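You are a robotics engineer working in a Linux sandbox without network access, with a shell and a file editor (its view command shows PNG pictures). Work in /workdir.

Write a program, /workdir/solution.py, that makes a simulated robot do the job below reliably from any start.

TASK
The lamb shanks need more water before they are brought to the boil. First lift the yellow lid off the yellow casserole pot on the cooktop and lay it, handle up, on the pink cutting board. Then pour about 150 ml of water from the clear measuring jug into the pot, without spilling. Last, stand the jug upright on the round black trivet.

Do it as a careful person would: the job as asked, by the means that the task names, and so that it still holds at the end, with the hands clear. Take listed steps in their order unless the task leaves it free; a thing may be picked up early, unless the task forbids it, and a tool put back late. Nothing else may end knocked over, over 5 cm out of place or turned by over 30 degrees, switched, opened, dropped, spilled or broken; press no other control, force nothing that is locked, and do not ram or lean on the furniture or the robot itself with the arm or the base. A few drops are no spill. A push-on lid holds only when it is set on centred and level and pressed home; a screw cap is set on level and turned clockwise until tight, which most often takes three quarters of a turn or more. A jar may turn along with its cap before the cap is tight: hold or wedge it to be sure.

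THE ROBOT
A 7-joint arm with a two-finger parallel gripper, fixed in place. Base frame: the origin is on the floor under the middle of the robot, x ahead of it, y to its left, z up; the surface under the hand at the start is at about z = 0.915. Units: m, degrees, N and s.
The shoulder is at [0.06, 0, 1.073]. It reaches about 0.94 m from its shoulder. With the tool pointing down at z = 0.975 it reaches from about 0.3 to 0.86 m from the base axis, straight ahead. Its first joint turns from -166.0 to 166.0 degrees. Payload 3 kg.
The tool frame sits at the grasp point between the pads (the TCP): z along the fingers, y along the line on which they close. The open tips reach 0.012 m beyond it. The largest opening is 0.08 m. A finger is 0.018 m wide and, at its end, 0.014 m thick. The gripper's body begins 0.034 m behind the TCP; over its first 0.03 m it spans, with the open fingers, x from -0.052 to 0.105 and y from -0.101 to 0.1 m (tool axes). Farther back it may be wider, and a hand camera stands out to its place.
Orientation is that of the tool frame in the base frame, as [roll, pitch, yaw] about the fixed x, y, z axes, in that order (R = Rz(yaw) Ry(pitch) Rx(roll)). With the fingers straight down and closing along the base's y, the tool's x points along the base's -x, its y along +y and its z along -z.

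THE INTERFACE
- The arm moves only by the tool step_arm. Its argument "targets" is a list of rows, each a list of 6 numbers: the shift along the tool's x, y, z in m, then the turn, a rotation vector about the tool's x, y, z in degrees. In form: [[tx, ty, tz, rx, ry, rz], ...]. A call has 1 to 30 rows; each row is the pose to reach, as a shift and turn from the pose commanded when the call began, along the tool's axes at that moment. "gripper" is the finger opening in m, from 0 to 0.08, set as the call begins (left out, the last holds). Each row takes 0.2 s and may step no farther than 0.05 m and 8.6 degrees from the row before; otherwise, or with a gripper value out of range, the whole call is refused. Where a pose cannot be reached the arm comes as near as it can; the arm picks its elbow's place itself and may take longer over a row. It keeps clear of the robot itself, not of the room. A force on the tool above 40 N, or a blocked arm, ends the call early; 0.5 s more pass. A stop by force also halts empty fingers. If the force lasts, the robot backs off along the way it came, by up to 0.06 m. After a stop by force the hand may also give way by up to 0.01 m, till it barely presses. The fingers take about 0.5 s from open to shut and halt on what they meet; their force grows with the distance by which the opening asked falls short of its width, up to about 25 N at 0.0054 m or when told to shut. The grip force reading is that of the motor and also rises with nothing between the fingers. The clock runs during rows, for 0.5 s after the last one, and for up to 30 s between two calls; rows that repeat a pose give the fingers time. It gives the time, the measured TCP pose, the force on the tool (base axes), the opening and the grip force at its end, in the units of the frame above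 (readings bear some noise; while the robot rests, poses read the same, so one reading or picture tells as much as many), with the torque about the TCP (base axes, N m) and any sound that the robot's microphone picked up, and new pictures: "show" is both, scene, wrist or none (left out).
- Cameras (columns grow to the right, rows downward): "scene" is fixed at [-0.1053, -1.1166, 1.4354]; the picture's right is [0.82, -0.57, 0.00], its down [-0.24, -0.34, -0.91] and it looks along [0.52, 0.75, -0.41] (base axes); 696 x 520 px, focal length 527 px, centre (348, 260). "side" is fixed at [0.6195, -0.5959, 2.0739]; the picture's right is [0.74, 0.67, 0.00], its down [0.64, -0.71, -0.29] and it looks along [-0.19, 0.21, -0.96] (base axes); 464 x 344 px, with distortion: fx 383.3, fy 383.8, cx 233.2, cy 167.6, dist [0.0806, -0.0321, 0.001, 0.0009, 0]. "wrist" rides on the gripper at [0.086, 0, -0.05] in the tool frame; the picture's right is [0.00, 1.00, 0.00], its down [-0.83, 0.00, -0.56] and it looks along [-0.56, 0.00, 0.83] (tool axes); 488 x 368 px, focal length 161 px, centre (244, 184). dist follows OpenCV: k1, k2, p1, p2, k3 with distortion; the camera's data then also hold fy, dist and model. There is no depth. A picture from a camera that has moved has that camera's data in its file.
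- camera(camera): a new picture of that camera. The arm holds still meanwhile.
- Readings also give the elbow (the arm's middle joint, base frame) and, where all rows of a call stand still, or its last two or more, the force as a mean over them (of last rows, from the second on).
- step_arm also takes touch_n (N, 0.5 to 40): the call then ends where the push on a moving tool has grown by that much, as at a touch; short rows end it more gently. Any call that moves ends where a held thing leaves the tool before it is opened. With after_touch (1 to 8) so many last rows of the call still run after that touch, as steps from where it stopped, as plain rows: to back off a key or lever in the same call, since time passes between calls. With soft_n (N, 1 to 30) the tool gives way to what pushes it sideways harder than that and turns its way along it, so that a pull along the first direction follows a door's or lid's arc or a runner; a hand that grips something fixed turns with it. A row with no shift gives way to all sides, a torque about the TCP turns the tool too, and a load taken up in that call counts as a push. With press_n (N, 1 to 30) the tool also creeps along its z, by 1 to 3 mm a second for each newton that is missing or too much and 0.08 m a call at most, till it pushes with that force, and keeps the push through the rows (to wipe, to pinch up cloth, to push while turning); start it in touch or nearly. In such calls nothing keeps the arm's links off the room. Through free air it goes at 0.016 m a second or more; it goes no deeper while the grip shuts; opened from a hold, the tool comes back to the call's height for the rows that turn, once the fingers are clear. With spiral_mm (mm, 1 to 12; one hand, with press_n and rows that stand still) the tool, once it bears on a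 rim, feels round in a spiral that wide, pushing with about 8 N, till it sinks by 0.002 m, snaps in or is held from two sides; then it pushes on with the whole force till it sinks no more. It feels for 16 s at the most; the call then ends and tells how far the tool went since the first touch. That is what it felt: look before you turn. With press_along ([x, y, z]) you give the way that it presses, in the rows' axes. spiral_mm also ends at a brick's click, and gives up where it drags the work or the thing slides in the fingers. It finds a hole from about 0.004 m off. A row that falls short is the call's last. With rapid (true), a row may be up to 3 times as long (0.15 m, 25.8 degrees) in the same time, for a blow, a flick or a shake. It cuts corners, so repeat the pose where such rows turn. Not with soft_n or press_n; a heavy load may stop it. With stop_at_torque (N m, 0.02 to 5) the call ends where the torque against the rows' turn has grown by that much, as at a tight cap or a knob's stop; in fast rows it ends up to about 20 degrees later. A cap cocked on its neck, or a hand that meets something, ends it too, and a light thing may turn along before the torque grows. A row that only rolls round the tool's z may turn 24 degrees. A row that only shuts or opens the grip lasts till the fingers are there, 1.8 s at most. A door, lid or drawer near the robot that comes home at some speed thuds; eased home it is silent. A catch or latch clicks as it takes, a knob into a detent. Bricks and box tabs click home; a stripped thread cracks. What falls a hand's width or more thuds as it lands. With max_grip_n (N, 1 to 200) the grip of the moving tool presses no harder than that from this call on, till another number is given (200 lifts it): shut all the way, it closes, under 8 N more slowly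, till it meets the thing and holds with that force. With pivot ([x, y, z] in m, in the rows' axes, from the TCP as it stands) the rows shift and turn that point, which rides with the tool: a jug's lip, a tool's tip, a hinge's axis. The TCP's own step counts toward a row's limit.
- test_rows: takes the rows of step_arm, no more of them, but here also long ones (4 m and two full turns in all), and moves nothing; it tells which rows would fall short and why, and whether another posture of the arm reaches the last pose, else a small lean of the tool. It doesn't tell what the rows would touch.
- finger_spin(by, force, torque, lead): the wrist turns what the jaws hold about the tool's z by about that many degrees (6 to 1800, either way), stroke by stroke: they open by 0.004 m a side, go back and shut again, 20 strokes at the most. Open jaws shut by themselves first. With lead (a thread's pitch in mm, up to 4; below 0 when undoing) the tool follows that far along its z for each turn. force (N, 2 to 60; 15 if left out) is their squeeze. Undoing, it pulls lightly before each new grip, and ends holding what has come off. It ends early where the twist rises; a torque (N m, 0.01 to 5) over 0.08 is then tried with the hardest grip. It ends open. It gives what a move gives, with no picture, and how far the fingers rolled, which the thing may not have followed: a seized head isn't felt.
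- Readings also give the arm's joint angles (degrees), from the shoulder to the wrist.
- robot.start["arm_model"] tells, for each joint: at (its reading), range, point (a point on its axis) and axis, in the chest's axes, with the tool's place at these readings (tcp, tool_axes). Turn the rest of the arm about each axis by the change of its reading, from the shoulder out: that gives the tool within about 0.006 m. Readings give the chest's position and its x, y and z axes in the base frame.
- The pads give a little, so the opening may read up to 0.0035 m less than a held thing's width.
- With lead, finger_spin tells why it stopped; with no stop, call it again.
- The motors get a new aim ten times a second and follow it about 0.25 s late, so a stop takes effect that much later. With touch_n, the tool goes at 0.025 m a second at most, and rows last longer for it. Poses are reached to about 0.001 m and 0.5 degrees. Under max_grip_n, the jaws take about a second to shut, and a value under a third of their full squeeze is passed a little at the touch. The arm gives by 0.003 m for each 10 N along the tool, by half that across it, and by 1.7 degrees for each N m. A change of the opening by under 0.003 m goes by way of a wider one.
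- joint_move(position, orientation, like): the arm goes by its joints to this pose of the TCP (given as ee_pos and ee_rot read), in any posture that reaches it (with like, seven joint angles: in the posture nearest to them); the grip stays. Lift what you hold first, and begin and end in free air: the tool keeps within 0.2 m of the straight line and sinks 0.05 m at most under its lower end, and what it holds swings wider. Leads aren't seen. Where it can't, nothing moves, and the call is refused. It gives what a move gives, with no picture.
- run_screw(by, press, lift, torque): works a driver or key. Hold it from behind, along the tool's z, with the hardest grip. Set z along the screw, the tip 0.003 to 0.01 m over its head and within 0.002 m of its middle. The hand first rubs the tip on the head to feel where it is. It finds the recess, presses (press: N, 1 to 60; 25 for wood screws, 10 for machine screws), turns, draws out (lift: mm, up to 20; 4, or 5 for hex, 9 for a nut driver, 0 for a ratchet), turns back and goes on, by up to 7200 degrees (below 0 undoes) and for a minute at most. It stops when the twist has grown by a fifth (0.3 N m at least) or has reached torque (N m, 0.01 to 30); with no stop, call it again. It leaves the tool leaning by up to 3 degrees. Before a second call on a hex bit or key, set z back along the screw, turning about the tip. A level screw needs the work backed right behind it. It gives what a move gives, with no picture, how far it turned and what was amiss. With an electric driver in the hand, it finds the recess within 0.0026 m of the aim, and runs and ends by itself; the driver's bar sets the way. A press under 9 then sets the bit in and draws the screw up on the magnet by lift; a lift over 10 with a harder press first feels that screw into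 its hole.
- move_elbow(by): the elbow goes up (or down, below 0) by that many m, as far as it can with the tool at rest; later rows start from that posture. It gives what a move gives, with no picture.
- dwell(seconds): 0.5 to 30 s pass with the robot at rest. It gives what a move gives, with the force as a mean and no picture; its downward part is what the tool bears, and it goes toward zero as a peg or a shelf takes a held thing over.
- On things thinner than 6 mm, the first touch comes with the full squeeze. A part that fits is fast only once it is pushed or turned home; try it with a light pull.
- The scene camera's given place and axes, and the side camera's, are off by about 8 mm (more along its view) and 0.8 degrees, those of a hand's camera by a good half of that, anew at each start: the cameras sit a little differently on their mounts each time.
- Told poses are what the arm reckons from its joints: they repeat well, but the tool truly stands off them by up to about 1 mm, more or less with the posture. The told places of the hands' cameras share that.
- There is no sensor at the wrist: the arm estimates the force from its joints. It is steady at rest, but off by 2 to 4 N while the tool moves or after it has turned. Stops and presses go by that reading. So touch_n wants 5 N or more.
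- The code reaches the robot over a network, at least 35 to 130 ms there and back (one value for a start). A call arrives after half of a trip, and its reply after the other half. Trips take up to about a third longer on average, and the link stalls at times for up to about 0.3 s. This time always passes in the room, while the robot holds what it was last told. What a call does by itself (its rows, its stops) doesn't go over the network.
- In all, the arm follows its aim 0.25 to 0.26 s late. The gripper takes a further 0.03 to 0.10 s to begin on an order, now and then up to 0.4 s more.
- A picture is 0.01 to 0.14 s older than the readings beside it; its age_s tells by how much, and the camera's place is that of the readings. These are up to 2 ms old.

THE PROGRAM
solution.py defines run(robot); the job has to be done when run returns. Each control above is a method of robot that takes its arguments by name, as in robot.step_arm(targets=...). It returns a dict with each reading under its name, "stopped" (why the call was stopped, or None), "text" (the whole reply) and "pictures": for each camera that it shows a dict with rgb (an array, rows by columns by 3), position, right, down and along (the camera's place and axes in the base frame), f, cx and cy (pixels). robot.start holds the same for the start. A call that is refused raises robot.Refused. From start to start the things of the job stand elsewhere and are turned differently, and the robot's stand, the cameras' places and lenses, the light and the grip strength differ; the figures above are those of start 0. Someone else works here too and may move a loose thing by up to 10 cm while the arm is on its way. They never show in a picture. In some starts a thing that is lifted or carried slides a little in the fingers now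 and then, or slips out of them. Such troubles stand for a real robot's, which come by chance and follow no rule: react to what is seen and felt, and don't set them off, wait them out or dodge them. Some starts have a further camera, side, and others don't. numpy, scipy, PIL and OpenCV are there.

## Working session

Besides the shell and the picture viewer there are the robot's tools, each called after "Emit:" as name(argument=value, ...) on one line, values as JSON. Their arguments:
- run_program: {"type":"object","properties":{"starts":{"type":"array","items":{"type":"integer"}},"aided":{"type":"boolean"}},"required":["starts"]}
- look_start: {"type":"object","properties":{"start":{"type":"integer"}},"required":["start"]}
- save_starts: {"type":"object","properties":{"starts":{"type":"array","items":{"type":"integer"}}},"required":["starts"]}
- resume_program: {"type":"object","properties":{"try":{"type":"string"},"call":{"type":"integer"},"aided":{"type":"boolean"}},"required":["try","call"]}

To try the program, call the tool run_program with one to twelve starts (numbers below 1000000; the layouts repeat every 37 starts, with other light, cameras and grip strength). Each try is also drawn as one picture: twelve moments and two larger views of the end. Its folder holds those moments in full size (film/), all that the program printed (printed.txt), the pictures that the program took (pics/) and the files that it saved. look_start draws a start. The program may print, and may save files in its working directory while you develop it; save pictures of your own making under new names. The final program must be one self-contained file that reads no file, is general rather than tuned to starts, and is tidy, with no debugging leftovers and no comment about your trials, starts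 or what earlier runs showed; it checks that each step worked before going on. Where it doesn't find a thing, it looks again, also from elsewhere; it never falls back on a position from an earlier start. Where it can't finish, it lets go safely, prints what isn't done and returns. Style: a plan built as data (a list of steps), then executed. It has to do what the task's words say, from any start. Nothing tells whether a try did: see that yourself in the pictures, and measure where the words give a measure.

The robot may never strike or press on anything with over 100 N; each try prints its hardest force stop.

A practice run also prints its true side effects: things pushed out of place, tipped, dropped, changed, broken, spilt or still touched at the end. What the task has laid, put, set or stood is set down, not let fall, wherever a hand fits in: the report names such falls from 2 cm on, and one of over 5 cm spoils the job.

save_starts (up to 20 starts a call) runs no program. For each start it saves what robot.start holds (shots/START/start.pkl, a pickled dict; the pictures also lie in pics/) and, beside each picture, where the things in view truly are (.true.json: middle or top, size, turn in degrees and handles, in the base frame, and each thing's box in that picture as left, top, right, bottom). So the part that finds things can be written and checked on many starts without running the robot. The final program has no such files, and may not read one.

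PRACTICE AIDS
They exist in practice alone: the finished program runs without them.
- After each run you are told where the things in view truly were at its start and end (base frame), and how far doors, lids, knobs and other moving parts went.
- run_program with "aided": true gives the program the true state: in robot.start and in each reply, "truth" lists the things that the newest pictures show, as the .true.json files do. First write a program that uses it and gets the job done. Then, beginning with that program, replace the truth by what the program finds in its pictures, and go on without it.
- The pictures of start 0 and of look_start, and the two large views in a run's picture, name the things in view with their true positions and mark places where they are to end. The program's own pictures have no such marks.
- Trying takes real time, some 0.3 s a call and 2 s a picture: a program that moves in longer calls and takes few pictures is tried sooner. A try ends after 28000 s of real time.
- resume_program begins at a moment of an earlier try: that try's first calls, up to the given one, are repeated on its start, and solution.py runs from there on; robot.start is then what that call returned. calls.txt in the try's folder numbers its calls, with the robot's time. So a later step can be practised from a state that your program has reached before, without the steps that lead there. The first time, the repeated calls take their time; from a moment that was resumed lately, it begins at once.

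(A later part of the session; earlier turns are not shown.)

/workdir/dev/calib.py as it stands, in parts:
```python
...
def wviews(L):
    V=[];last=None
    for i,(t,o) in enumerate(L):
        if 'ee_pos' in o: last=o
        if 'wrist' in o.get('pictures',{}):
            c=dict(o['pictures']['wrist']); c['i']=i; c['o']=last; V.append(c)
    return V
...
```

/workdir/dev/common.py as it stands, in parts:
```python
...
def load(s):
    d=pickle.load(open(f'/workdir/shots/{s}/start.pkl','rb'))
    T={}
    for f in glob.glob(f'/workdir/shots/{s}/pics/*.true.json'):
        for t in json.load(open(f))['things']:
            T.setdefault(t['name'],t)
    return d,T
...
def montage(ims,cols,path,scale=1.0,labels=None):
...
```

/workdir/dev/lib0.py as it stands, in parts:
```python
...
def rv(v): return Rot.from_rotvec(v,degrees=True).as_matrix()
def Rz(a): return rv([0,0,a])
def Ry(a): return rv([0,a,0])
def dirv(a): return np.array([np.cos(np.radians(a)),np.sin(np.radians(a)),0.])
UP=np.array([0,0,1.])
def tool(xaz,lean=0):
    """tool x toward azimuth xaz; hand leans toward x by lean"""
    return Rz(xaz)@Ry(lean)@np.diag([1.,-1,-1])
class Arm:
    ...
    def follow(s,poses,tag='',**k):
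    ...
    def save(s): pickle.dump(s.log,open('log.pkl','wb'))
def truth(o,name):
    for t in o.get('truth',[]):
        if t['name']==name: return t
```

```bash
cd /workdir && ls dev runs shots | head -120
```

```text
dev:
aided1.py
cal0.npy
calib.py
common.py
hand.py
kin.py
lib0.py
t1.py
t2.py
t3.py
t4.py

runs:
003_start0
004_start0
005_start0
006_start0
007_start1
007_start14
007_start16
007_start2
008_start0
009_start0
010_start10
010_start14
010_start19
010_start2
010_start24
010_start3
010_start30
010_start34
010_start4
010_start5
010_start7
010_start9

shots:
0
1
10
11
12
13
14
15
16
17
18
19
2
20
21
22
23
24
25
26
27
28
29
3
30
31
32
33
34
35
36
37
38
39
4
5
6
7
8
9
```

```bash
cd /workdir && cat dev/common.py dev/lib0.py dev/calib.py
```

```text
import pickle, json, glob, numpy as np, cv2, os
def load(s):
    d=pickle.load(open(f'/workdir/shots/{s}/start.pkl','rb'))
    T={}
    for f in glob.glob(f'/workdir/shots/{s}/pics/*.true.json'):
        for t in json.load(open(f))['things']:
            T.setdefault(t['name'],t)
    return d,T
def starts():
    return sorted(int(x) for x in os.listdir('/workdir/shots'))
def montage(ims,cols,path,scale=1.0,labels=None):
    ims=[cv2.resize(np.ascontiguousarray(i),None,fx=scale,fy=scale,interpolation=cv2.INTER_AREA if scale<1 else cv2.INTER_CUBIC) for i in ims]
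    h=max(i.shape[0] for i in ims); w=max(i.shape[1] for i in ims)
    rows=(len(ims)+cols-1)//cols
    M=np.zeros((rows*h,cols*w,3),np.uint8)
    for k,i in enumerate(ims):
        if i.ndim==2: i=np.dstack([i]*3)
        i=np.ascontiguousarray(i)
        if labels is not None: cv2.putText(i,str(labels[k]),(3,16),0,0.55,(255,0,0),2)
        M[k//cols*h:k//cols*h+i.shape[0],k%cols*w:k%cols*w+i.shape[1]]=i
    cv2.imwrite(path,M[...,::-1])
def proj(c,P):
    P=np.atleast_2d(P)-np.asarray(c['position'])
    x=P@np.asarray(c['right']); y=P@np.asarray(c['down']); z=P@np.asarray(c['along'])
    x=x/z;y=y/z
    if 'dist' in c:
        k1,k2,p1,p2,k3=c['dist']; r=x*x+y*y; g=1+k1*r+k2*r*r+k3*r**3
        x,y=x*g+2*p1*x*y+p2*(r+2*x*x), y*g+p1*(r+2*y*y)+2*p2*x*y
    return np.stack([c['cx']+c['f']*x,c['cy']+c.get('fy',c['f'])*y],-1)
def crop(c,P,half,size=400):
    u=proj(c,P)[0]; d=(np.asarray(P)-c['position'])@c['along']; h=half*c['f']/d
    k=size/(2*h)
    M=np.array([[k,0,size/2-k*u[0]],[0,k,size/2-k*u[1]]])
    return cv2.warpAffine(c['rgb'],M,(size,size),flags=cv2.INTER_CUBIC)
import numpy as np, pickle, cv2, time
from scipy.spatial.transform import Rotation as Rot
def eul(e): return Rot.from_euler('xyz',e,degrees=True).as_matrix()
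def rv(v): return Rot.from_rotvec(v,degrees=True).as_matrix()
def Rz(a): return rv([0,0,a])
def Ry(a): return rv([0,a,0])
def dirv(a): return np.array([np.cos(np.radians(a)),np.sin(np.radians(a)),0.])
UP=np.array([0,0,1.])
def tool(xaz,lean=0):
    """tool x toward azimuth xaz; hand leans toward x by lean"""
    return Rz(xaz)@Ry(lean)@np.diag([1.,-1,-1])
class Arm:
    def __init__(s,robot):
        s.r=robot; s.log=[]; s.take(robot.start,'start'); s.sync()
    def take(s,o,tag=''):
        s.o=o; s.mp=np.array(o['ee_pos']); s.mR=eul(o['ee_rot']); s.log.append((tag,dict(o)))
        print(len(s.log)-1,tag,'t',o['clock'],o['ee_pos'],o['ee_rot'],'F',o['wrist_force'],'M',o['moment'],'w',o['width'],o['finger_force'],'q',o['joint angles'],o['stopped'] or '', {k:v for k,v in o.items() if 'sound' in k} or '')
        return o
    def sync(s): s.p=s.mp.copy(); s.R=s.mR.copy()
    def rows(s,poses): return [list(map(float,np.r_[s.R.T@(p-s.p),Rot.from_matrix(s.R.T@R).as_rotvec(degrees=True)])) for p,R in poses]
    def follow(s,poses,tag='',**k):
        show=k.pop('show',None)
        while poses:
            c,poses=poses[:20],poses[20:]
            kk=dict(k)
            if show and not poses: kk['show']=show
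            o=s.take(s.r.step_arm(targets=s.rows(c),**kk),tag)
            s.p,s.R=c[-1]
            if o['stopped']: s.sync(); break
        return o
    def move(s,p,R=None,ds=0.04,da=7,tag='',hold=0,**k):
        R=s.R if R is None else R; p=np.array(p,float)
        w=Rot.from_matrix(s.R.T@R).as_rotvec(degrees=True)
        n=max(1,int(np.ceil(max(np.linalg.norm(p-s.p)/ds,np.linalg.norm(w)/da))))
        return s.follow([(s.p+(p-s.p)*i/n,s.R@rv(w*i/n)) for i in range(1,n+1)]+[(p,R)]*hold,tag,**k)
    def jmove(s,p,R,tag='',**k):
        o=s.take(s.r.joint_move(position=list(map(float,p)),orientation=list(map(float,Rot.from_matrix(R).as_euler('xyz',degrees=True))),**k),tag)
        s.p,s.R=np.array(p,float),R
        if o['stopped']: s.sync()
        return o
    def cam(s,c='wrist',tag=''):
        o=s.r.camera(camera=c); s.log.append((tag,dict(o))); return o
    def save(s): pickle.dump(s.log,open('log.pkl','wb'))
def truth(o,name):
    for t in o.get('truth',[]):
        if t['name']==name: return t
from common import *
from lib0 import eul,rv,dirv,UP
from scipy.optimize import least_squares
def wviews(L):
    V=[];last=None
    for i,(t,o) in enumerate(L):
        if 'ee_pos' in o: last=o
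        if 'wrist' in o.get('pictures',{}):
            c=dict(o['pictures']['wrist']); c['i']=i; c['o']=last; V.append(c)
    return V
def fix(c,x):
    A=np.stack([c['right'],c['down'],c['along']],1); B=A@rv(x[3:])
    d=dict(c); d['position']=c['position']+A@x[:3]; d['right'],d['down'],d['along']=B.T; return d
def ortho(c,x0,y0,nx,ny,res,z=0.915):
    X,Y=np.meshgrid(x0+res*np.arange(nx),y0-res*np.arange(ny))
    P=np.stack([X.ravel(),Y.ravel(),np.full(X.size,z)],1)
    u=proj(c,P)-0.5; u[(P-c['position'])@c['along']<0.02]=-10
    u=u.reshape(ny,nx,2).astype(np.float32)
    return cv2.remap(c['rgb'],u[...,0],u[...,1],cv2.INTER_CUBIC),u+0.5
def hit(c,u,z):
    d=np.outer((u[:,0]-c['cx'])/c['f'],c['right'])+np.outer((u[:,1]-c['cy'])/c['f'],c['down'])+c['along']
    return c['position']+d*((z-c['position'][2])/d[:,2])[:,None]
def calib(V,verbose=True,zfree=False):
    sift=cv2.SIFT_create(1500,contrastThreshold=0.01); F=[]
    for c in V:
        p=c['position']; im,u=ortho(c,p[0]-.4,p[1]+.4,400,400,0.002)
        g=cv2.cvtColor(im,cv2.COLOR_RGB2GRAY); m=cv2.erode(((g>0)&(g<150)).astype(np.uint8),np.ones((11,11)))
        k,d=sift.detectAndCompute(g,m); k=np.array([q.pt for q in k])-0.25
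        P=np.c_[p[0]-.4+k[:,0]*.002,p[1]+.4-k[:,1]*.002,np.full(len(k),.915)]
        F.append((P,proj(c,P),d))
    M=[]
    for i in range(len(V)):
        for j in range(i):
            m=cv2.BFMatcher(cv2.NORM_L2,True).match(F[i][2],F[j][2])
            m=np.array([(q.queryIdx,q.trainIdx) for q in m if q.distance<200 and np.linalg.norm(F[i][0][q.queryIdx]-F[j][0][q.trainIdx])<0.03])
            if len(m)>10: M.append((i,j,F[i][1][m[:,0]],F[j][1][m[:,1]]))
    def res(x):
        C=[fix(c,x[:6]) for c in V]
        return np.concatenate([(proj(C[j],hit(C[i],a,.915+x[6]*zfree))-b).ravel() for i,j,a,b in M]+[x[:3]/.005,x[3:6]/.5,x[6:]/.01])
    r=least_squares(res,np.zeros(7),loss='soft_l1',f_scale=0.5,x_scale=[.005]*3+[.5]*3+[.01])
    if verbose: print(len(M),sum(len(m[2]) for m in M),np.round(r.x,4),np.median(abs(res(np.zeros(7)))),np.median(abs(r.fun)))
    return r.x[:6]
if __name__=='__main__':
    L=pickle.load(open('../runs/004_start0/log.pkl','rb')); V=wviews(L)
    x=calib([v for v in V if 16<=v['i']<=27]);calib([v for v in V if 16<=v['i']<=27],zfree=True)
    calib([v for v in V if v['i'] in (16,18,21)]); calib([v for v in V if v['i'] in (0,16,17,19)])
    np.save('cal0.npy',x)
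    montage([ortho(fix(v,x),0.1,0.1,450,550,0.002)[0] for v in V if v['i'] in (0,1,16)]+[ortho(L[0][1]['pictures']['scene'],0.1,0.1,450,550,0.002)[0]],4,'/tmp/m.png')
```

```bash
cd /workdir && cat dev/aided1.py dev/kin.py dev/hand.py
```

```text
SH=np.array([0.06,0,1.073])
def wrap(a,lo=-180): return (a-lo)%360+lo
def azim(v): return np.degrees(np.arctan2(v[1],v[0]))
def posture(p,R):
    v=R.T@(SH-p)+[0,0,0.207]
    return np.hypot(np.hypot(v[0],v[1])-0.088,v[2]), wrap(azim(v),-135)
def split(R):
    z=-R[:,2]; ax=np.cross(UP,z); n=np.linalg.norm(ax)
    sw=ax/max(n,1e-9)*np.degrees(np.arctan2(n,z[2]))
    return sw, azim((rv(-sw)@R)[:,0])
def arc(p0,R0,p1,R1,ds=0.04,da=7.5,G=None):
    gp,gR=G or (np.zeros(3),tool(0))
    def par(p,R):
        O=R@gR.T; c=p-O@gp; a=azim(c-SH); sw,y=split(O@tool(0))
        return np.r_[np.hypot(*(c-SH)[:2]),a,c[2],Rz(-a)@sw,y-a]
    def pose(x):
        O=Rz(x[1])@rv(x[3:6])@Rz(x[6])
        return np.r_[(SH+x[0]*dirv(x[1]))[:2],x[2]]+O@gp,O@gR
    x0,x1=par(p0,R0),par(np.array(p1),R1)
    tw=posture(p1,R1)[1]-posture(p0,R0)[1]; x1[6]=x0[6]+tw+wrap(x1[6]-x0[6]-tw)
    P=[pose(x0+(x1-x0)*t) for t in np.linspace(0,1,11)]
    n=max(max(np.linalg.norm(b[0]-a[0])/ds,np.degrees(Rot.from_matrix(a[1].T@b[1]).magnitude())/da) for a,b in zip(P,P[1:]))
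    n=int(n*10)+1
    return [pose(x0+(x1-x0)*(i+1)/n) for i in range(n)]
def strain(p,R):
    d,t=posture(p,R)
    return max(0,d-0.68)*30+max(0,d-0.712)*1000+max(0,abs(t-45)-125)*.03+max(0,abs(t-45)-152)
def run(robot):
    a=Arm(robot); K={}
    def upd(o=None):
        o=o or a.o
        for t in o.get('truth',[]):
            if t['name'] in ('casserole lid','casserole pot','measuring jug','pink cutting board','trivet'): K[t['name'].split()[-1]]=dict(t,c=np.array(t.get('centre',t.get('top'))))
    def go(p,R,tag='',ds=.04,da=7.5,**k):
        o=a.follow(arc(a.p,a.R,p,R,ds,da,K.get('G') if a.o['finger_force']>5 else None),tag,**k); upd(); return o
    def chk(o):
        if o['stopped'] or any(k.startswith('out of') for k in o): raise RuntimeError(o['text'][-300:])
    def lid():
        upd(); h=np.array(K['lid']['handles'][0]); ra=azim(h-SH)
        for d in (-35,35): go(h-0.07*dirv(ra+d)+0.1*UP,tool(ra+d+180,15),'lidview',show='wrist',gripper=0.08)
        h=np.array(K['lid']['handles'][0]); b=K['board']; C=[]
        for flip in (0,180):
            for lean in range(-10,41,5):
                R=tool(K['lid']['yaw']+flip,-lean); c0=strain(h+0.06*UP,R)+abs(lean)*.02
                for y in range(0,360,10):
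                    if abs(wrap(2*(y-b['yaw'])))<60: continue
                    for off in (0,.015,.03):
                        p=np.r_[b['c'][:2],0.983]-off*dirv(azim(b['c']-SH))
                        ky=K['pot']['yaw']+105; c1=max(0,(p-K['pot']['c'])@dirv(ky)+.671+(abs(.142*np.cos(np.radians(y-ky)))**1.5+abs(.104*np.sin(np.radians(y-ky)))**1.5)**(2/3)-.905)*300
                        C.append((c1+c0+strain(p+0.04*UP,tool(y,-lean))+off*30+abs(posture(h,R)[1]-posture(p,tool(y,-lean))[1])*.002,flip,lean,y,off))
        c,flip,lean,y,off=min(C); print('LIDPLAN',min(C))
        R=tool(K['lid']['yaw']+flip,-lean)
        chk(go(h-0.07*R[:,2],R,'lidpre',show='wrist')); h=np.array(K['lid']['handles'][0]); R=tool(K['lid']['yaw']+flip,-lean)
        chk(a.move(h-0.03*R[:,2],R,gripper=0.038)); h=h-(.0145 if abs(lean)<15 else .013)*UP; K['G']=(np.zeros(3),tool(0,-lean)); chk(a.move(h,R,ds=.01,tag='liddown'))
        a.move(h,gripper=0,hold=2,tag='lidgrip',show='wrist')
        chk(a.move(np.r_[h[:2],1.125],ds=.008,hold=1,tag='lidlift',show='both')); upd()
        b=K['board']; p=np.r_[b['c'][:2],0.983]-off*dirv(azim(b['c']-SH)); R=tool(y,-lean)
        q=np.r_[p[:2],1.125]
        while posture(q,R)[0]>0.71: q-=0.003*dirv(azim(q-SH))
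        chk(go(q,R,'lidover',ds=.025,da=6,show='both'))
        b=K['board']; p=np.r_[b['c'][:2],0.983]-off*dirv(azim(b['c']-SH))
        chk(a.move(p+.025*UP,ds=.02,tag='lidlow',show='both'))
        a.move(p-.006*UP,ds=.004,touch_n=14,tag='lidset')
        a.move(a.p,gripper=0.045,hold=1)
        a.move(a.p-0.06*a.R[:,2])
        ra=azim(p-SH); q=p+0.17*UP-0.05*dirv(ra)
        while posture(q,tool(ra+180,20))[0]>0.69: q-=0.003*dirv(ra)
        go(q,tool(ra+180,20),'lidcheck',show='both',gripper=0.08)
    tip=np.array([0.071,0,0.145]); S={}
    def jc(): j=K['jug']; return np.r_[(j['c']-.0155*dirv(j['yaw']))[:2],j['foot_top_z'][0]]
    def jug():
        upd(); c=jc(); ra=azim(c-SH)
        chk(go(c+0.26*UP,tool(ra+180),'jugview',show='both',gripper=0.08)); c=jc()
        chk(go(c+0.22*UP+0.07*dirv(ra+110),tool(ra+110),'jugview',show='wrist')); c=jc()
        chk(go(c+0.22*UP+0.07*dirv(ra+270),tool(ra+270),'jugview',show='wrist')); c=jc()
        C=[]
        for side in (1,-1):
            g=180-32*side; gR=rv(4*dirv(g+90))@tool(g+90*side); gp=0.0572*dirv(g)+0.1235*UP
            Rj=Rz(K['jug']['yaw']+180); C.append((strain(c+Rj@gp,Rj@gR)+side*.01,side,gp,gR))
        _,side,gp,gR=min(C); print('SIDE',side); K['G']=(gp,gR)
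        def up(c,az): return np.array(c)+Rz(az)@gp,Rz(az)@gR
        p,R=up(c,K['jug']['yaw']+180)
        chk(go(p-0.07*R[:,2],R,'jugpre',show='wrist')); c=jc(); p,R=up(c,K['jug']['yaw']+180)
        chk(a.move(p-0.045*R[:,2],R,gripper=0.028)); chk(a.move(p,ds=.01))
        a.move(p,gripper=0,hold=2,tag='juggrip',show='wrist')
        chk(a.move(p+0.035*UP,ds=.008,hold=1,tag='juglift',show='both'))
        if 'poured' not in S:
            P=K['pot']['c']; ra=azim(P-SH); az=ra+wrap(K['pot']['yaw']-ra,0)%180+180
            def at(t,back=0):
                Rj=Rz(az)@Ry(t); pj=np.r_[P[:2],1.05+0.145*np.cos(np.radians(t+8))]-back*dirv(ra)-Rj@tip
                return pj+Rj@gp,Rj@gR
            back=0
            while max(posture(*at(t,back))[0] for t in (50,72))>0.708: back+=.005
            print('BACK',back)
            q=np.r_[P[:2],0.95]-0.26*dirv(ra)
            chk(go(*up(q,az),'stage',ds=.03,da=6,show='both'))
            chk(go(*at(50,.24),'pretilt',ds=.02,da=4,show='wrist'))
            chk(a.move(*at(50,back),ds=.02,tag='over',show='both'))
            def tilt(t0,t1,step,hold=0,**k): return a.follow([at(t,back) for t in np.linspace(t0,t1,int(abs(t1-t0)/step)+2)[1:]]+[at(t1,back)]*hold,**k)
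            chk(tilt(50,58,2)); chk(tilt(58,70,.5,15,tag='top',show='wrist')); chk(tilt(70,50,2,tag='after',show='wrist')); S['poured']=1
            chk(a.move(*at(50,.24),ds=.02))
            chk(go(*up(q,az),'stage2',ds=.02,da=4,show='both'))
        upd(); T=np.r_[K['trivet']['c'][:2],.933]; ra=azim(T-SH)
        _,az,off=min((strain(*up(T-off*dirv(ra)+.02*UP,az))+off*40+abs(posture(*up(T,az))[1]-posture(a.p,a.R)[1])*.002,az,off) for az in range(0,360,10) for off in (0,.01,.02,.03,.04))
        print('TRIV',az,off)
        chk(go(*up(T-(off+.08)*dirv(ra)+.04*UP,az),'trivpre',ds=.03,da=6,show='both')); T=np.r_[K['trivet']['c'][:2],.933]
        chk(go(*up(T-off*dirv(ra)+.015*UP,az),'trivover',ds=.02,show='both'))
        a.move(a.p-.022*UP,ds=.003,touch_n=7,tag='jugset')
        a.move(a.p,gripper=0.03,hold=1)
        q=a.p+.04*UP; R=rv(-8*dirv(ra+90))@a.R
        chk(a.move(q,R,ds=.01,tag='jugoff'))
        go(T+.2*UP-0.17*dirv(ra),tool(ra+180,15),'final',show='both',gripper=.08)
    try:
        upd(); ra=azim(K['lid']['c']-SH)
        for d,r,tw in ((0,.5,0),(-22,.58,25),(-45,.42,-25),(-65,.5,10)):
            go(SH+r*dirv(ra+d)+.19*UP,tool(ra+d+180+tw),'survey',show='wrist')
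        b=K['board']['c']; ra=azim(b-SH); r=min(.68,np.hypot(*(b-SH)[:2])-.05)
        for d in (-12,10): go(SH+r*dirv(ra+d)+.12*UP,tool(ra+180-d,8),'boardview',show='wrist')
        for f in (lid,jug):
            for k in range(3):
                try: f(); break
                except RuntimeError as e:
                    print('FAIL',f.__name__,e); a.sync()
                    a.move(a.p,hold=3,show='both',tag='fail')
                    if a.o['width']>0.001 and a.o['finger_force']>5: return
                    a.move(a.p,gripper=.04); a.move(a.p-.06*a.R[:,2]); a.sync(); upd()
    finally:
        a.save(); print(' '*2500)
import numpy as np, cv2
from scipy.spatial.transform import Rotation as Rot
class Kin:
    def __init__(s,start):
        m=start['arm_model']; s.at=np.radians(m['at']); s.lim=np.radians(m['range'])
        c=np.array(start['chest position'])
        s.pt=np.array(m['point'])+c; s.ax=np.array(m['axis']); s.ax/=np.linalg.norm(s.ax,axis=1)[:,None]
        s.tcp=np.array(m['tcp'])+c; s.R=Rot.from_matrix(np.array(m['tool_axes']).T).as_matrix()
    def fk(s,q):
        R=np.eye(3);t=np.zeros(3);P=[];A=[]
        for i in range(7):
            P.append(R@s.pt[i]+t);A.append(R@s.ax[i])
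            Q=cv2.Rodrigues(s.ax[i]*(q[i]-s.at[i]))[0]
            t=t+R@(s.pt[i]-Q@s.pt[i]);R=R@Q
        return R@s.tcp+t,R@s.R,np.array(P),np.array(A)
    def ik(s,q,p,R,n=30,centre=0):
        q=np.array(q,float)
        for k in range(n):
            p0,R0,P,A=s.fk(q)
            e=np.r_[p-p0,0.3*cv2.Rodrigues(R@R0.T)[0].ravel()]
            if np.linalg.norm(e)<2e-4 and not centre: break
            J=np.r_[np.cross(A,p0-P).T,0.3*A.T]
            Ji=J.T@np.linalg.inv(J@J.T+1e-4*np.eye(6))
            dq=Ji@e
            if centre and k<n-5:
                u=(q-s.lim.mean(1))/(np.ptp(s.lim,axis=1)/2)
                dq+=(np.eye(7)-Ji@J)@(-centre*u**3)
            dq*=min(1,0.3/max(abs(dq).max(),1e-9))
            q=np.clip(q+dq,s.lim[:,0],s.lim[:,1])
        return q,np.linalg.norm(e)
    def margin(s,q): return np.degrees(np.minimum(q-s.lim[:,0],s.lim[:,1]-q).min())
import sys
from common import *
from lib0 import *
np.set_printoptions(precision=0,suppress=True,linewidth=200)
for r in sys.argv[1:]:
    L=pickle.load(open(f'/workdir/runs/{r}/log.pkl','rb')); print(r); prev={}
    for i,(t,o) in enumerate(L):
        if 'ee_pos' not in o: continue
        p=np.array(o['ee_pos']);R=eul(o['ee_rot'])
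        l=truth(o,'casserole lid'); held=('casserole lid' if l and np.linalg.norm(l['handles'][0]-p)<.12 else 'measuring jug') if o['finger_force']>5 else None
        for n in ('casserole lid','casserole pot','measuring jug','pink cutting board','trivet'):
            x=truth(o,n)
            if not x: continue
            c=np.array(x.get('top',x.get('centre')))[:2]
            if n in prev and n!=held and np.linalg.norm(c-prev[n])>.012: print('  MOVED',i,t,o['clock'],n,1000*(c-prev[n]))
            prev[n]=c
        if held and truth(o,held):
            x=truth(o,held)
            print(' ',i,t,o['clock'],'lean %.0f'%np.degrees(np.arccos(-R[2,2])),'h',1000*R.T@(x['handles'][0]-p),'c',1000*R.T@(x['centre']-p),'tilt',x['tilt'],'w',o['width'],o['finger_force'],'Fz',o['wrist_force'][2],(o['stopped'] or '')[:90])
```

View /workdir/start0/pics/000_scene.png

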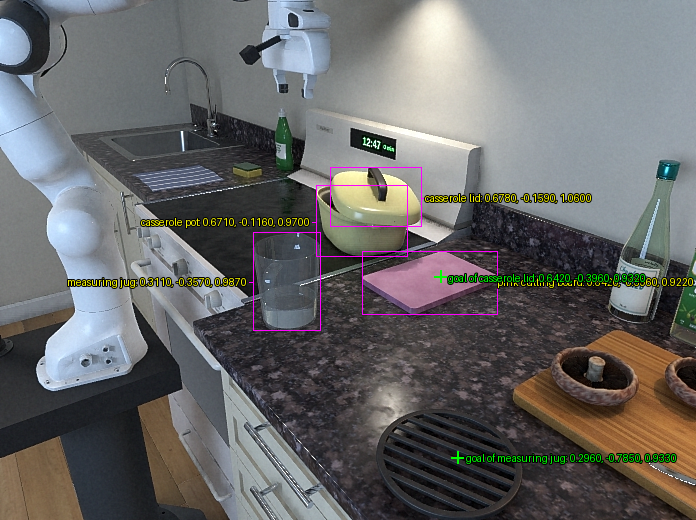

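```bash
cd /workdir/dev && cat > v1.py <<'E'
from common import *
from calib import *
import sys
L=pickle.load(open(f'../runs/{sys.argv[1]}/log.pkl','rb')); V=wviews(L)
montage([v['rgb'] for v in V][:20],5,'/tmp/m.png',0.75,[f"{v['i']} {L[v['i']][0]}" for v in V])
print([(i,t) for i,(t,o) in enumerate(L)])
print(L[0][1]['pictures']['wrist'].keys(), L[0][1]['pictures']['scene'].keys())
E
python3 v1.py 010_start5
```

```text
[(0, 'start'), (1, 'survey'), (2, 'survey'), (3, 'survey'), (4, 'survey'), (5, 'boardview'), (6, 'boardview'), (7, 'lidview'), (8, 'lidview'), (9, 'lidpre'), (10, ''), (11, 'liddown'), (12, 'lidgrip'), (13, 'lidlift'), (14, 'lidover'), (15, 'lidlow'), (16, 'lidset'), (17, ''), (18, ''), (19, 'lidcheck'), (20, 'lidcheck'), (21, 'jugview'), (22, 'jugview'), (23, 'jugview'), (24, 'jugview'), (25, 'jugpre'), (26, ''), (27, ''), (28, 'juggrip'), (29, 'juglift'), (30, 'stage'), (31, 'pretilt'), (32, 'over'), (33, ''), (34, 'top'), (35, 'top'), (36, 'after'), (37, ''), (38, 'stage2'), (39, 'trivpre'), (40, 'trivpre'), (41, 'trivover'), (42, 'jugset'), (43, ''), (44, 'jugoff'), (45, 'final'), (46, 'final')]
dict_keys(['position', 'right', 'down', 'along', 'f', 'cx', 'cy', 'age_s', 'rgb']) dict_keys(['position', 'right', 'down', 'along', 'f', 'cx', 'cy', 'age_s', 'rgb'])
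```

View /tmp/m.png

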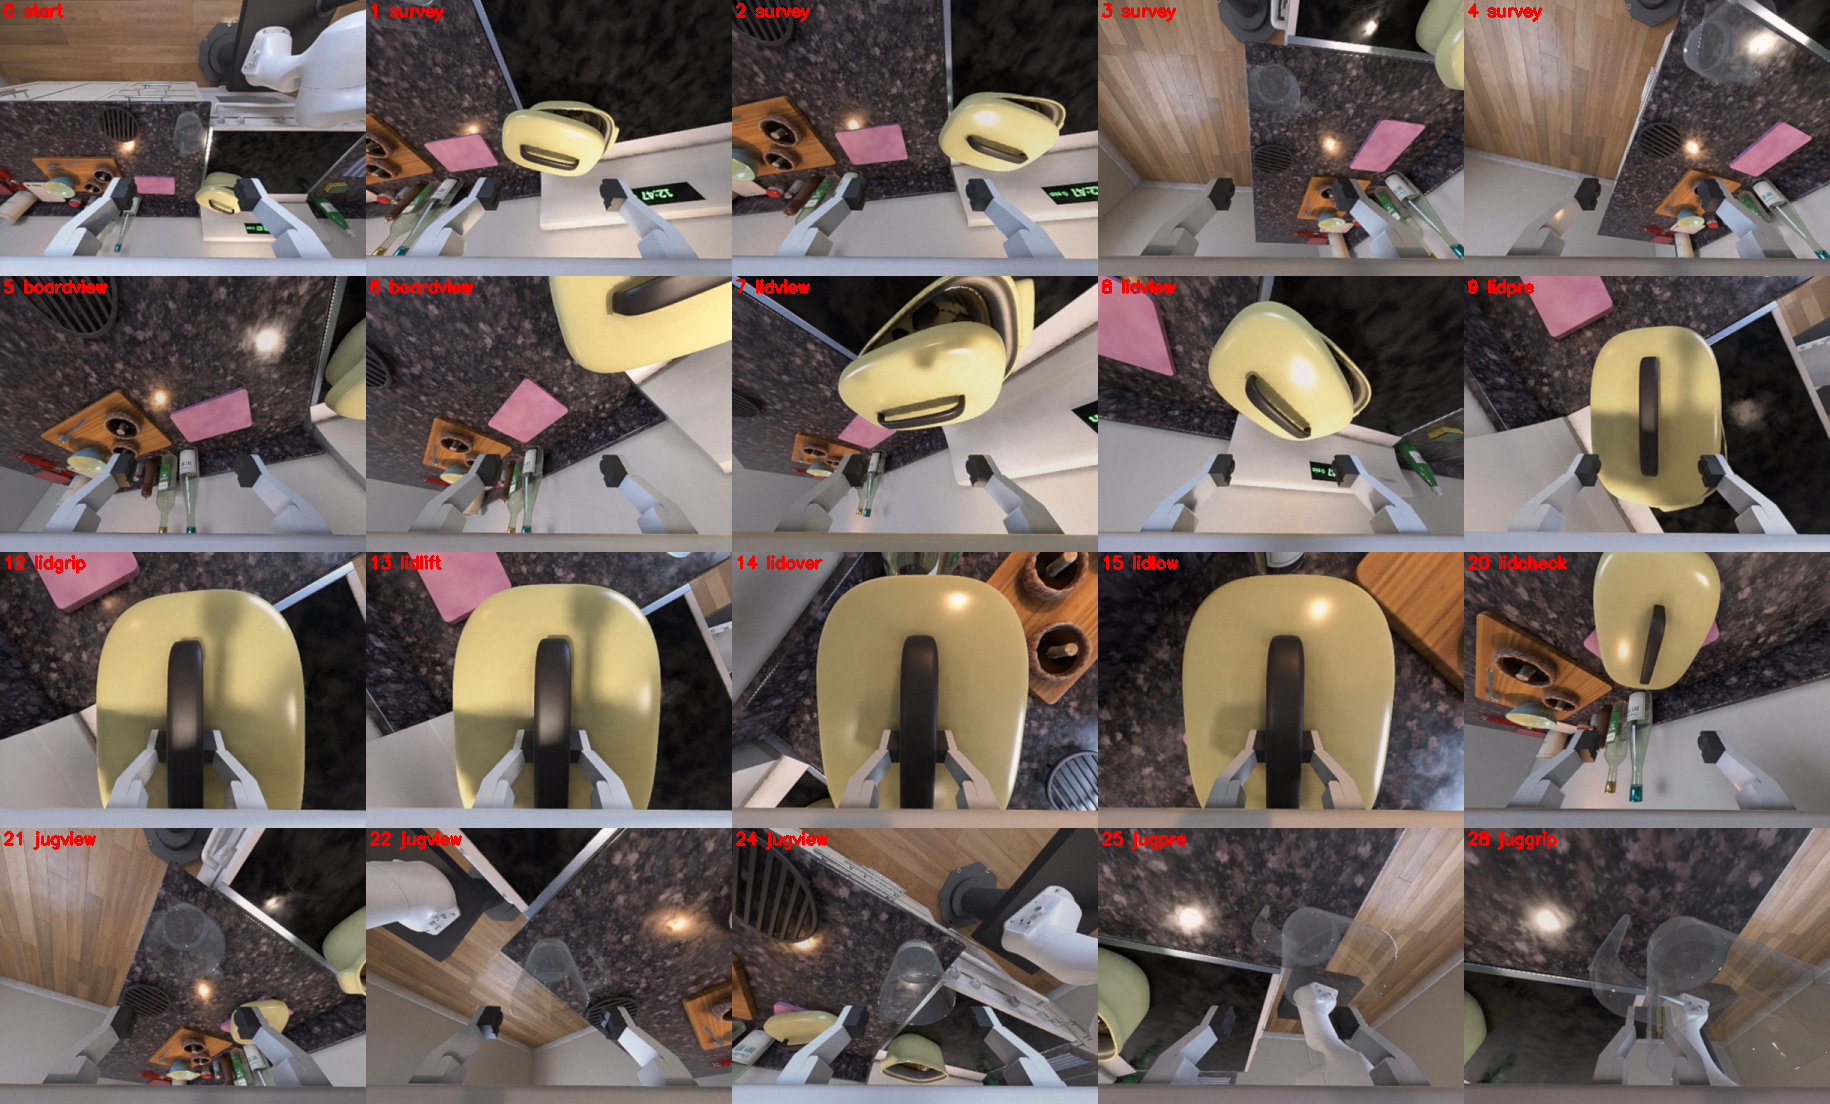

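```bash
cd /workdir && ls runs/006_start0 runs/005_start0; cat runs/006_start0/solution.py 2>/dev/null | tail -50; tail -5 runs/004_start0/calls.txt; head -c 1500 runs/006_start0/printed.txt
```

```text
runs/005_start0:
calls.txt
film
film.png
log.pkl
pics
printed.txt
solution.py

runs/006_start0:
calls.txt
film
film.png
log.pkl
pics
printed.txt
solution.py
            c,poses=poses[:20],poses[20:]
            kk=dict(k)
            if show and not poses: kk['show']=show
            o=s.take(s.r.step_arm(targets=s.rows(c),**kk),tag)
            s.p,s.R=c[-1]
            if o['stopped']: s.sync(); break
        return o
    def move(s,p,R=None,ds=0.04,da=7,tag='',hold=0,**k):
        R=s.R if R is None else R; p=np.array(p,float)
        w=Rot.from_matrix(s.R.T@R).as_rotvec(degrees=True)
        n=max(1,int(np.ceil(max(np.linalg.norm(p-s.p)/ds,np.linalg.norm(w)/da))))
        return s.follow([(s.p+(p-s.p)*i/n,s.R@rv(w*i/n)) for i in range(1,n+1)]+[(p,R)]*hold,tag,**k)
    def jmove(s,p,R,tag='',**k):
        o=s.take(s.r.joint_move(position=list(map(float,p)),orientation=list(map(float,Rot.from_matrix(R).as_euler('xyz',degrees=True))),**k),tag)
        s.p,s.R=np.array(p,float),R
        if o['stopped']: s.sync()
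        return o
    def cam(s,c='wrist',tag=''):
        o=s.r.camera(camera=c); s.log.append((tag,dict(o))); return o
    def save(s): pickle.dump(s.log,open('log.pkl','wb'))
def truth(o,name):
    for t in o.get('truth',[]):
        if t['name']==name: return t
def run(robot):
    a=Arm(robot)
    try:
        gR=rv(4*dirv(148+90))@tool(148+90); gp=0.058*dirv(148)+0.1235*UP
        tip=np.array([0.071,0,0.145])
        az=-115
        def pose(T,th,az=az):
            Rj=Rz(az)@Ry(th); pj=np.array(T)-Rj@tip
            return pj+Rj@gp,Rj@gR
        def up(c,az): return np.array(c)+Rz(az)@gp,Rz(az)@gR
        a.follow([up([0.32+0.1*t,-0.35+0.15*t,0.945+0.05*min(1,3*t)],42+(az-42)*t) for t in np.linspace(0,1,28)[1:]])
        c=a.p-a.R@gR.T@gp; T0=c+Rz(az)@tip; T1=np.array([0.45,-0.2,1.15])
        o=a.follow([pose(T0+(T1-T0)*t,45*t) for t in np.linspace(0,1,15)[1:]])
        def at(t): return pose([0.671,-0.116,1.05+0.145*np.cos(np.radians(t+8))],t)
        a.move(*at(45),ds=0.02)
        def tilt(t0,t1,step,hold=0): return a.follow([at(t) for t in np.linspace(t0,t1,int(abs(t1-t0)/step)+2)[1:]]+[at(t1)]*hold)
        def weigh(tag):
            for k in range(2):
                o=robot.dwell(seconds=3); print('W',tag,o['mean force'],o['joint angles'])
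        for top in (58,58,58,66,58,70,58,58):
            tilt(45,58,2); weigh('58 up'); tilt(58,top,0.5,15)
            print('TILT',np.degrees(np.arccos((a.mR@gR.T)[2,2])))
            tilt(top,45,2); weigh('45 after %d'%top)
        a.move(*pose(T1,45),ds=0.02)
        a.follow([pose(T0+(T1-T0)*t,45*t) for t in np.linspace(1,0,15)[1:]],show='both')
        a.follow([pose(T0+(T1-T0)*t,95*t) for t in np.linspace(0,1,25)[1:]]+[pose(T1,95)]*20)
    finally: a.save()
29 56.4 s step_arm
30 58.1 s step_arm
31 59.9 s step_arm
32 70.5 s dwell
33 71.9 s step_arm
0 start t 71.9 [0.2651, -0.3582, 1.0682] [180.0, 0.0, -79.9] F [0.6, 0.3, -4.2] M [-0.06, 0.29, -0.07] w 0.0032 25.1 q [-16.9, -30.5, -39.8, 142.5, -21.3, 63.6, -142.8]  
1  t 76.5 [0.4103, -0.1832, 1.1186] [-176.0, 0.2, 164.0] F [-2.2, -1.7, -4.7] M [0.37, -0.23, 0.08] w 0.0032 24.9 q [-34.3, -29.7, 7.3, 141.0, -0.3, 67.4, -11.8]  
2  t 78.6 [0.4694, -0.1683, 1.1191] [-176.1, 0.1, 123.2] F [-3.1, -2.3, -2.3] M [0.38, -0.31, 0.16] w 0.0032 25.1 q [-39.7, -19.8, 16.8, 131.3, 2.4, 69.8, 32.0]  
3  t 82.0 [0.5202, -0.1225, 1.2208] [144.0, -21.6, 131.0] F [-5.4, -0.7, -3.5] M [-0.06, -0.42, -0.31] w 0.003 24.8 q [-34.8, -14.8, 3.5, 117.9, 41.6, 86.3, 18.2]  
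4  t 85.0 [0.742, -0.038, 1.208] [143.6, -21.9, 131.2] F [-4.8, -1.5, -2.8] M [-0.24, -0.49, -0.18] w 0.003 24.9 q [-23.2, 17.5, 11.9, 83.4, 39.0, 75.1, 35.1]  
5  t 86.9 [0.734, -0.0549, 1.201] [130.5, -26.8, 136.5] F [-4.8, -0.7, -3.7] M [-0.17, -0.12, -0.19] w 0.003 23.9 q [-28.3, 16.4, 12.7, 89.3, 53.0, 75.4, 25.0]  
W 58 up [-4.65, -0.76, -3.23] [-28.4, 16.2, 12.7, 89.6, 53.3, 75.3, 24.5]
W 58 up [-4.61, -0.76, -2.85] [-28.4, 16.2, 12.7, 89.6, 53.3, 75.3, 24.5]
6  t 97.8 [0.7335, -0.0556, 1.2008] [130.1, -26.6, 136.7] F [-4.7, -0.8, -2.6] M [-0.29, -0.12, -0.19] w 0.003 25.3 q [-28.4, 16.2, 12.7, 89.6, 53.3, 75.3, 24.5]  
TILT 58.208317073158845
7  t 99.8 [0.7414, -0.039, 1.2084] [143.6, -21.9, 131.1] F [-5.7, -0.9, -3.5] M [-0.16, -0.49, -0.15] w 0.003 24.6 q [-25.8, 17.4, 14.8, 83.6, 38.1, 74.7, 35.5]  
W 45 after 58 [
```

```bash
cd /workdir && cat > dev/e1.py <<'E'
def run(robot):
    a=Arm(robot)
    try:
        gR=rv(4*dirv(148+90))@tool(148+90); gp=0.058*dirv(148)+0.1235*UP
        tip=np.array([0.071,0,0.145])
        az=-115
        def pose(T,th,az=az):
            Rj=Rz(az)@Ry(th); pj=np.array(T)-Rj@tip
            return pj+Rj@gp,Rj@gR
        def up(c,az): return np.array(c)+Rz(az)@gp,Rz(az)@gR
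        a.follow([up([0.32+0.1*t,-0.35+0.15*t,0.945+0.05*min(1,3*t)],42+(az-42)*t) for t in np.linspace(0,1,28)[1:]],show='both')
        print(truth(a.o,'measuring jug'))
        c=a.p-a.R@gR.T@gp; T0=c+Rz(az)@tip; T1=np.array([0.45,-0.2,1.15])
        a.follow([pose(T0+(T1-T0)*t,100*t) for t in np.linspace(0,1,25)[1:]]+[pose(T1,100)]*30,show='both')
    finally: a.save(); print(' '*2500)
E
cat dev/lib0.py dev/e1.py > solution.py
```

```text
(no output)
```

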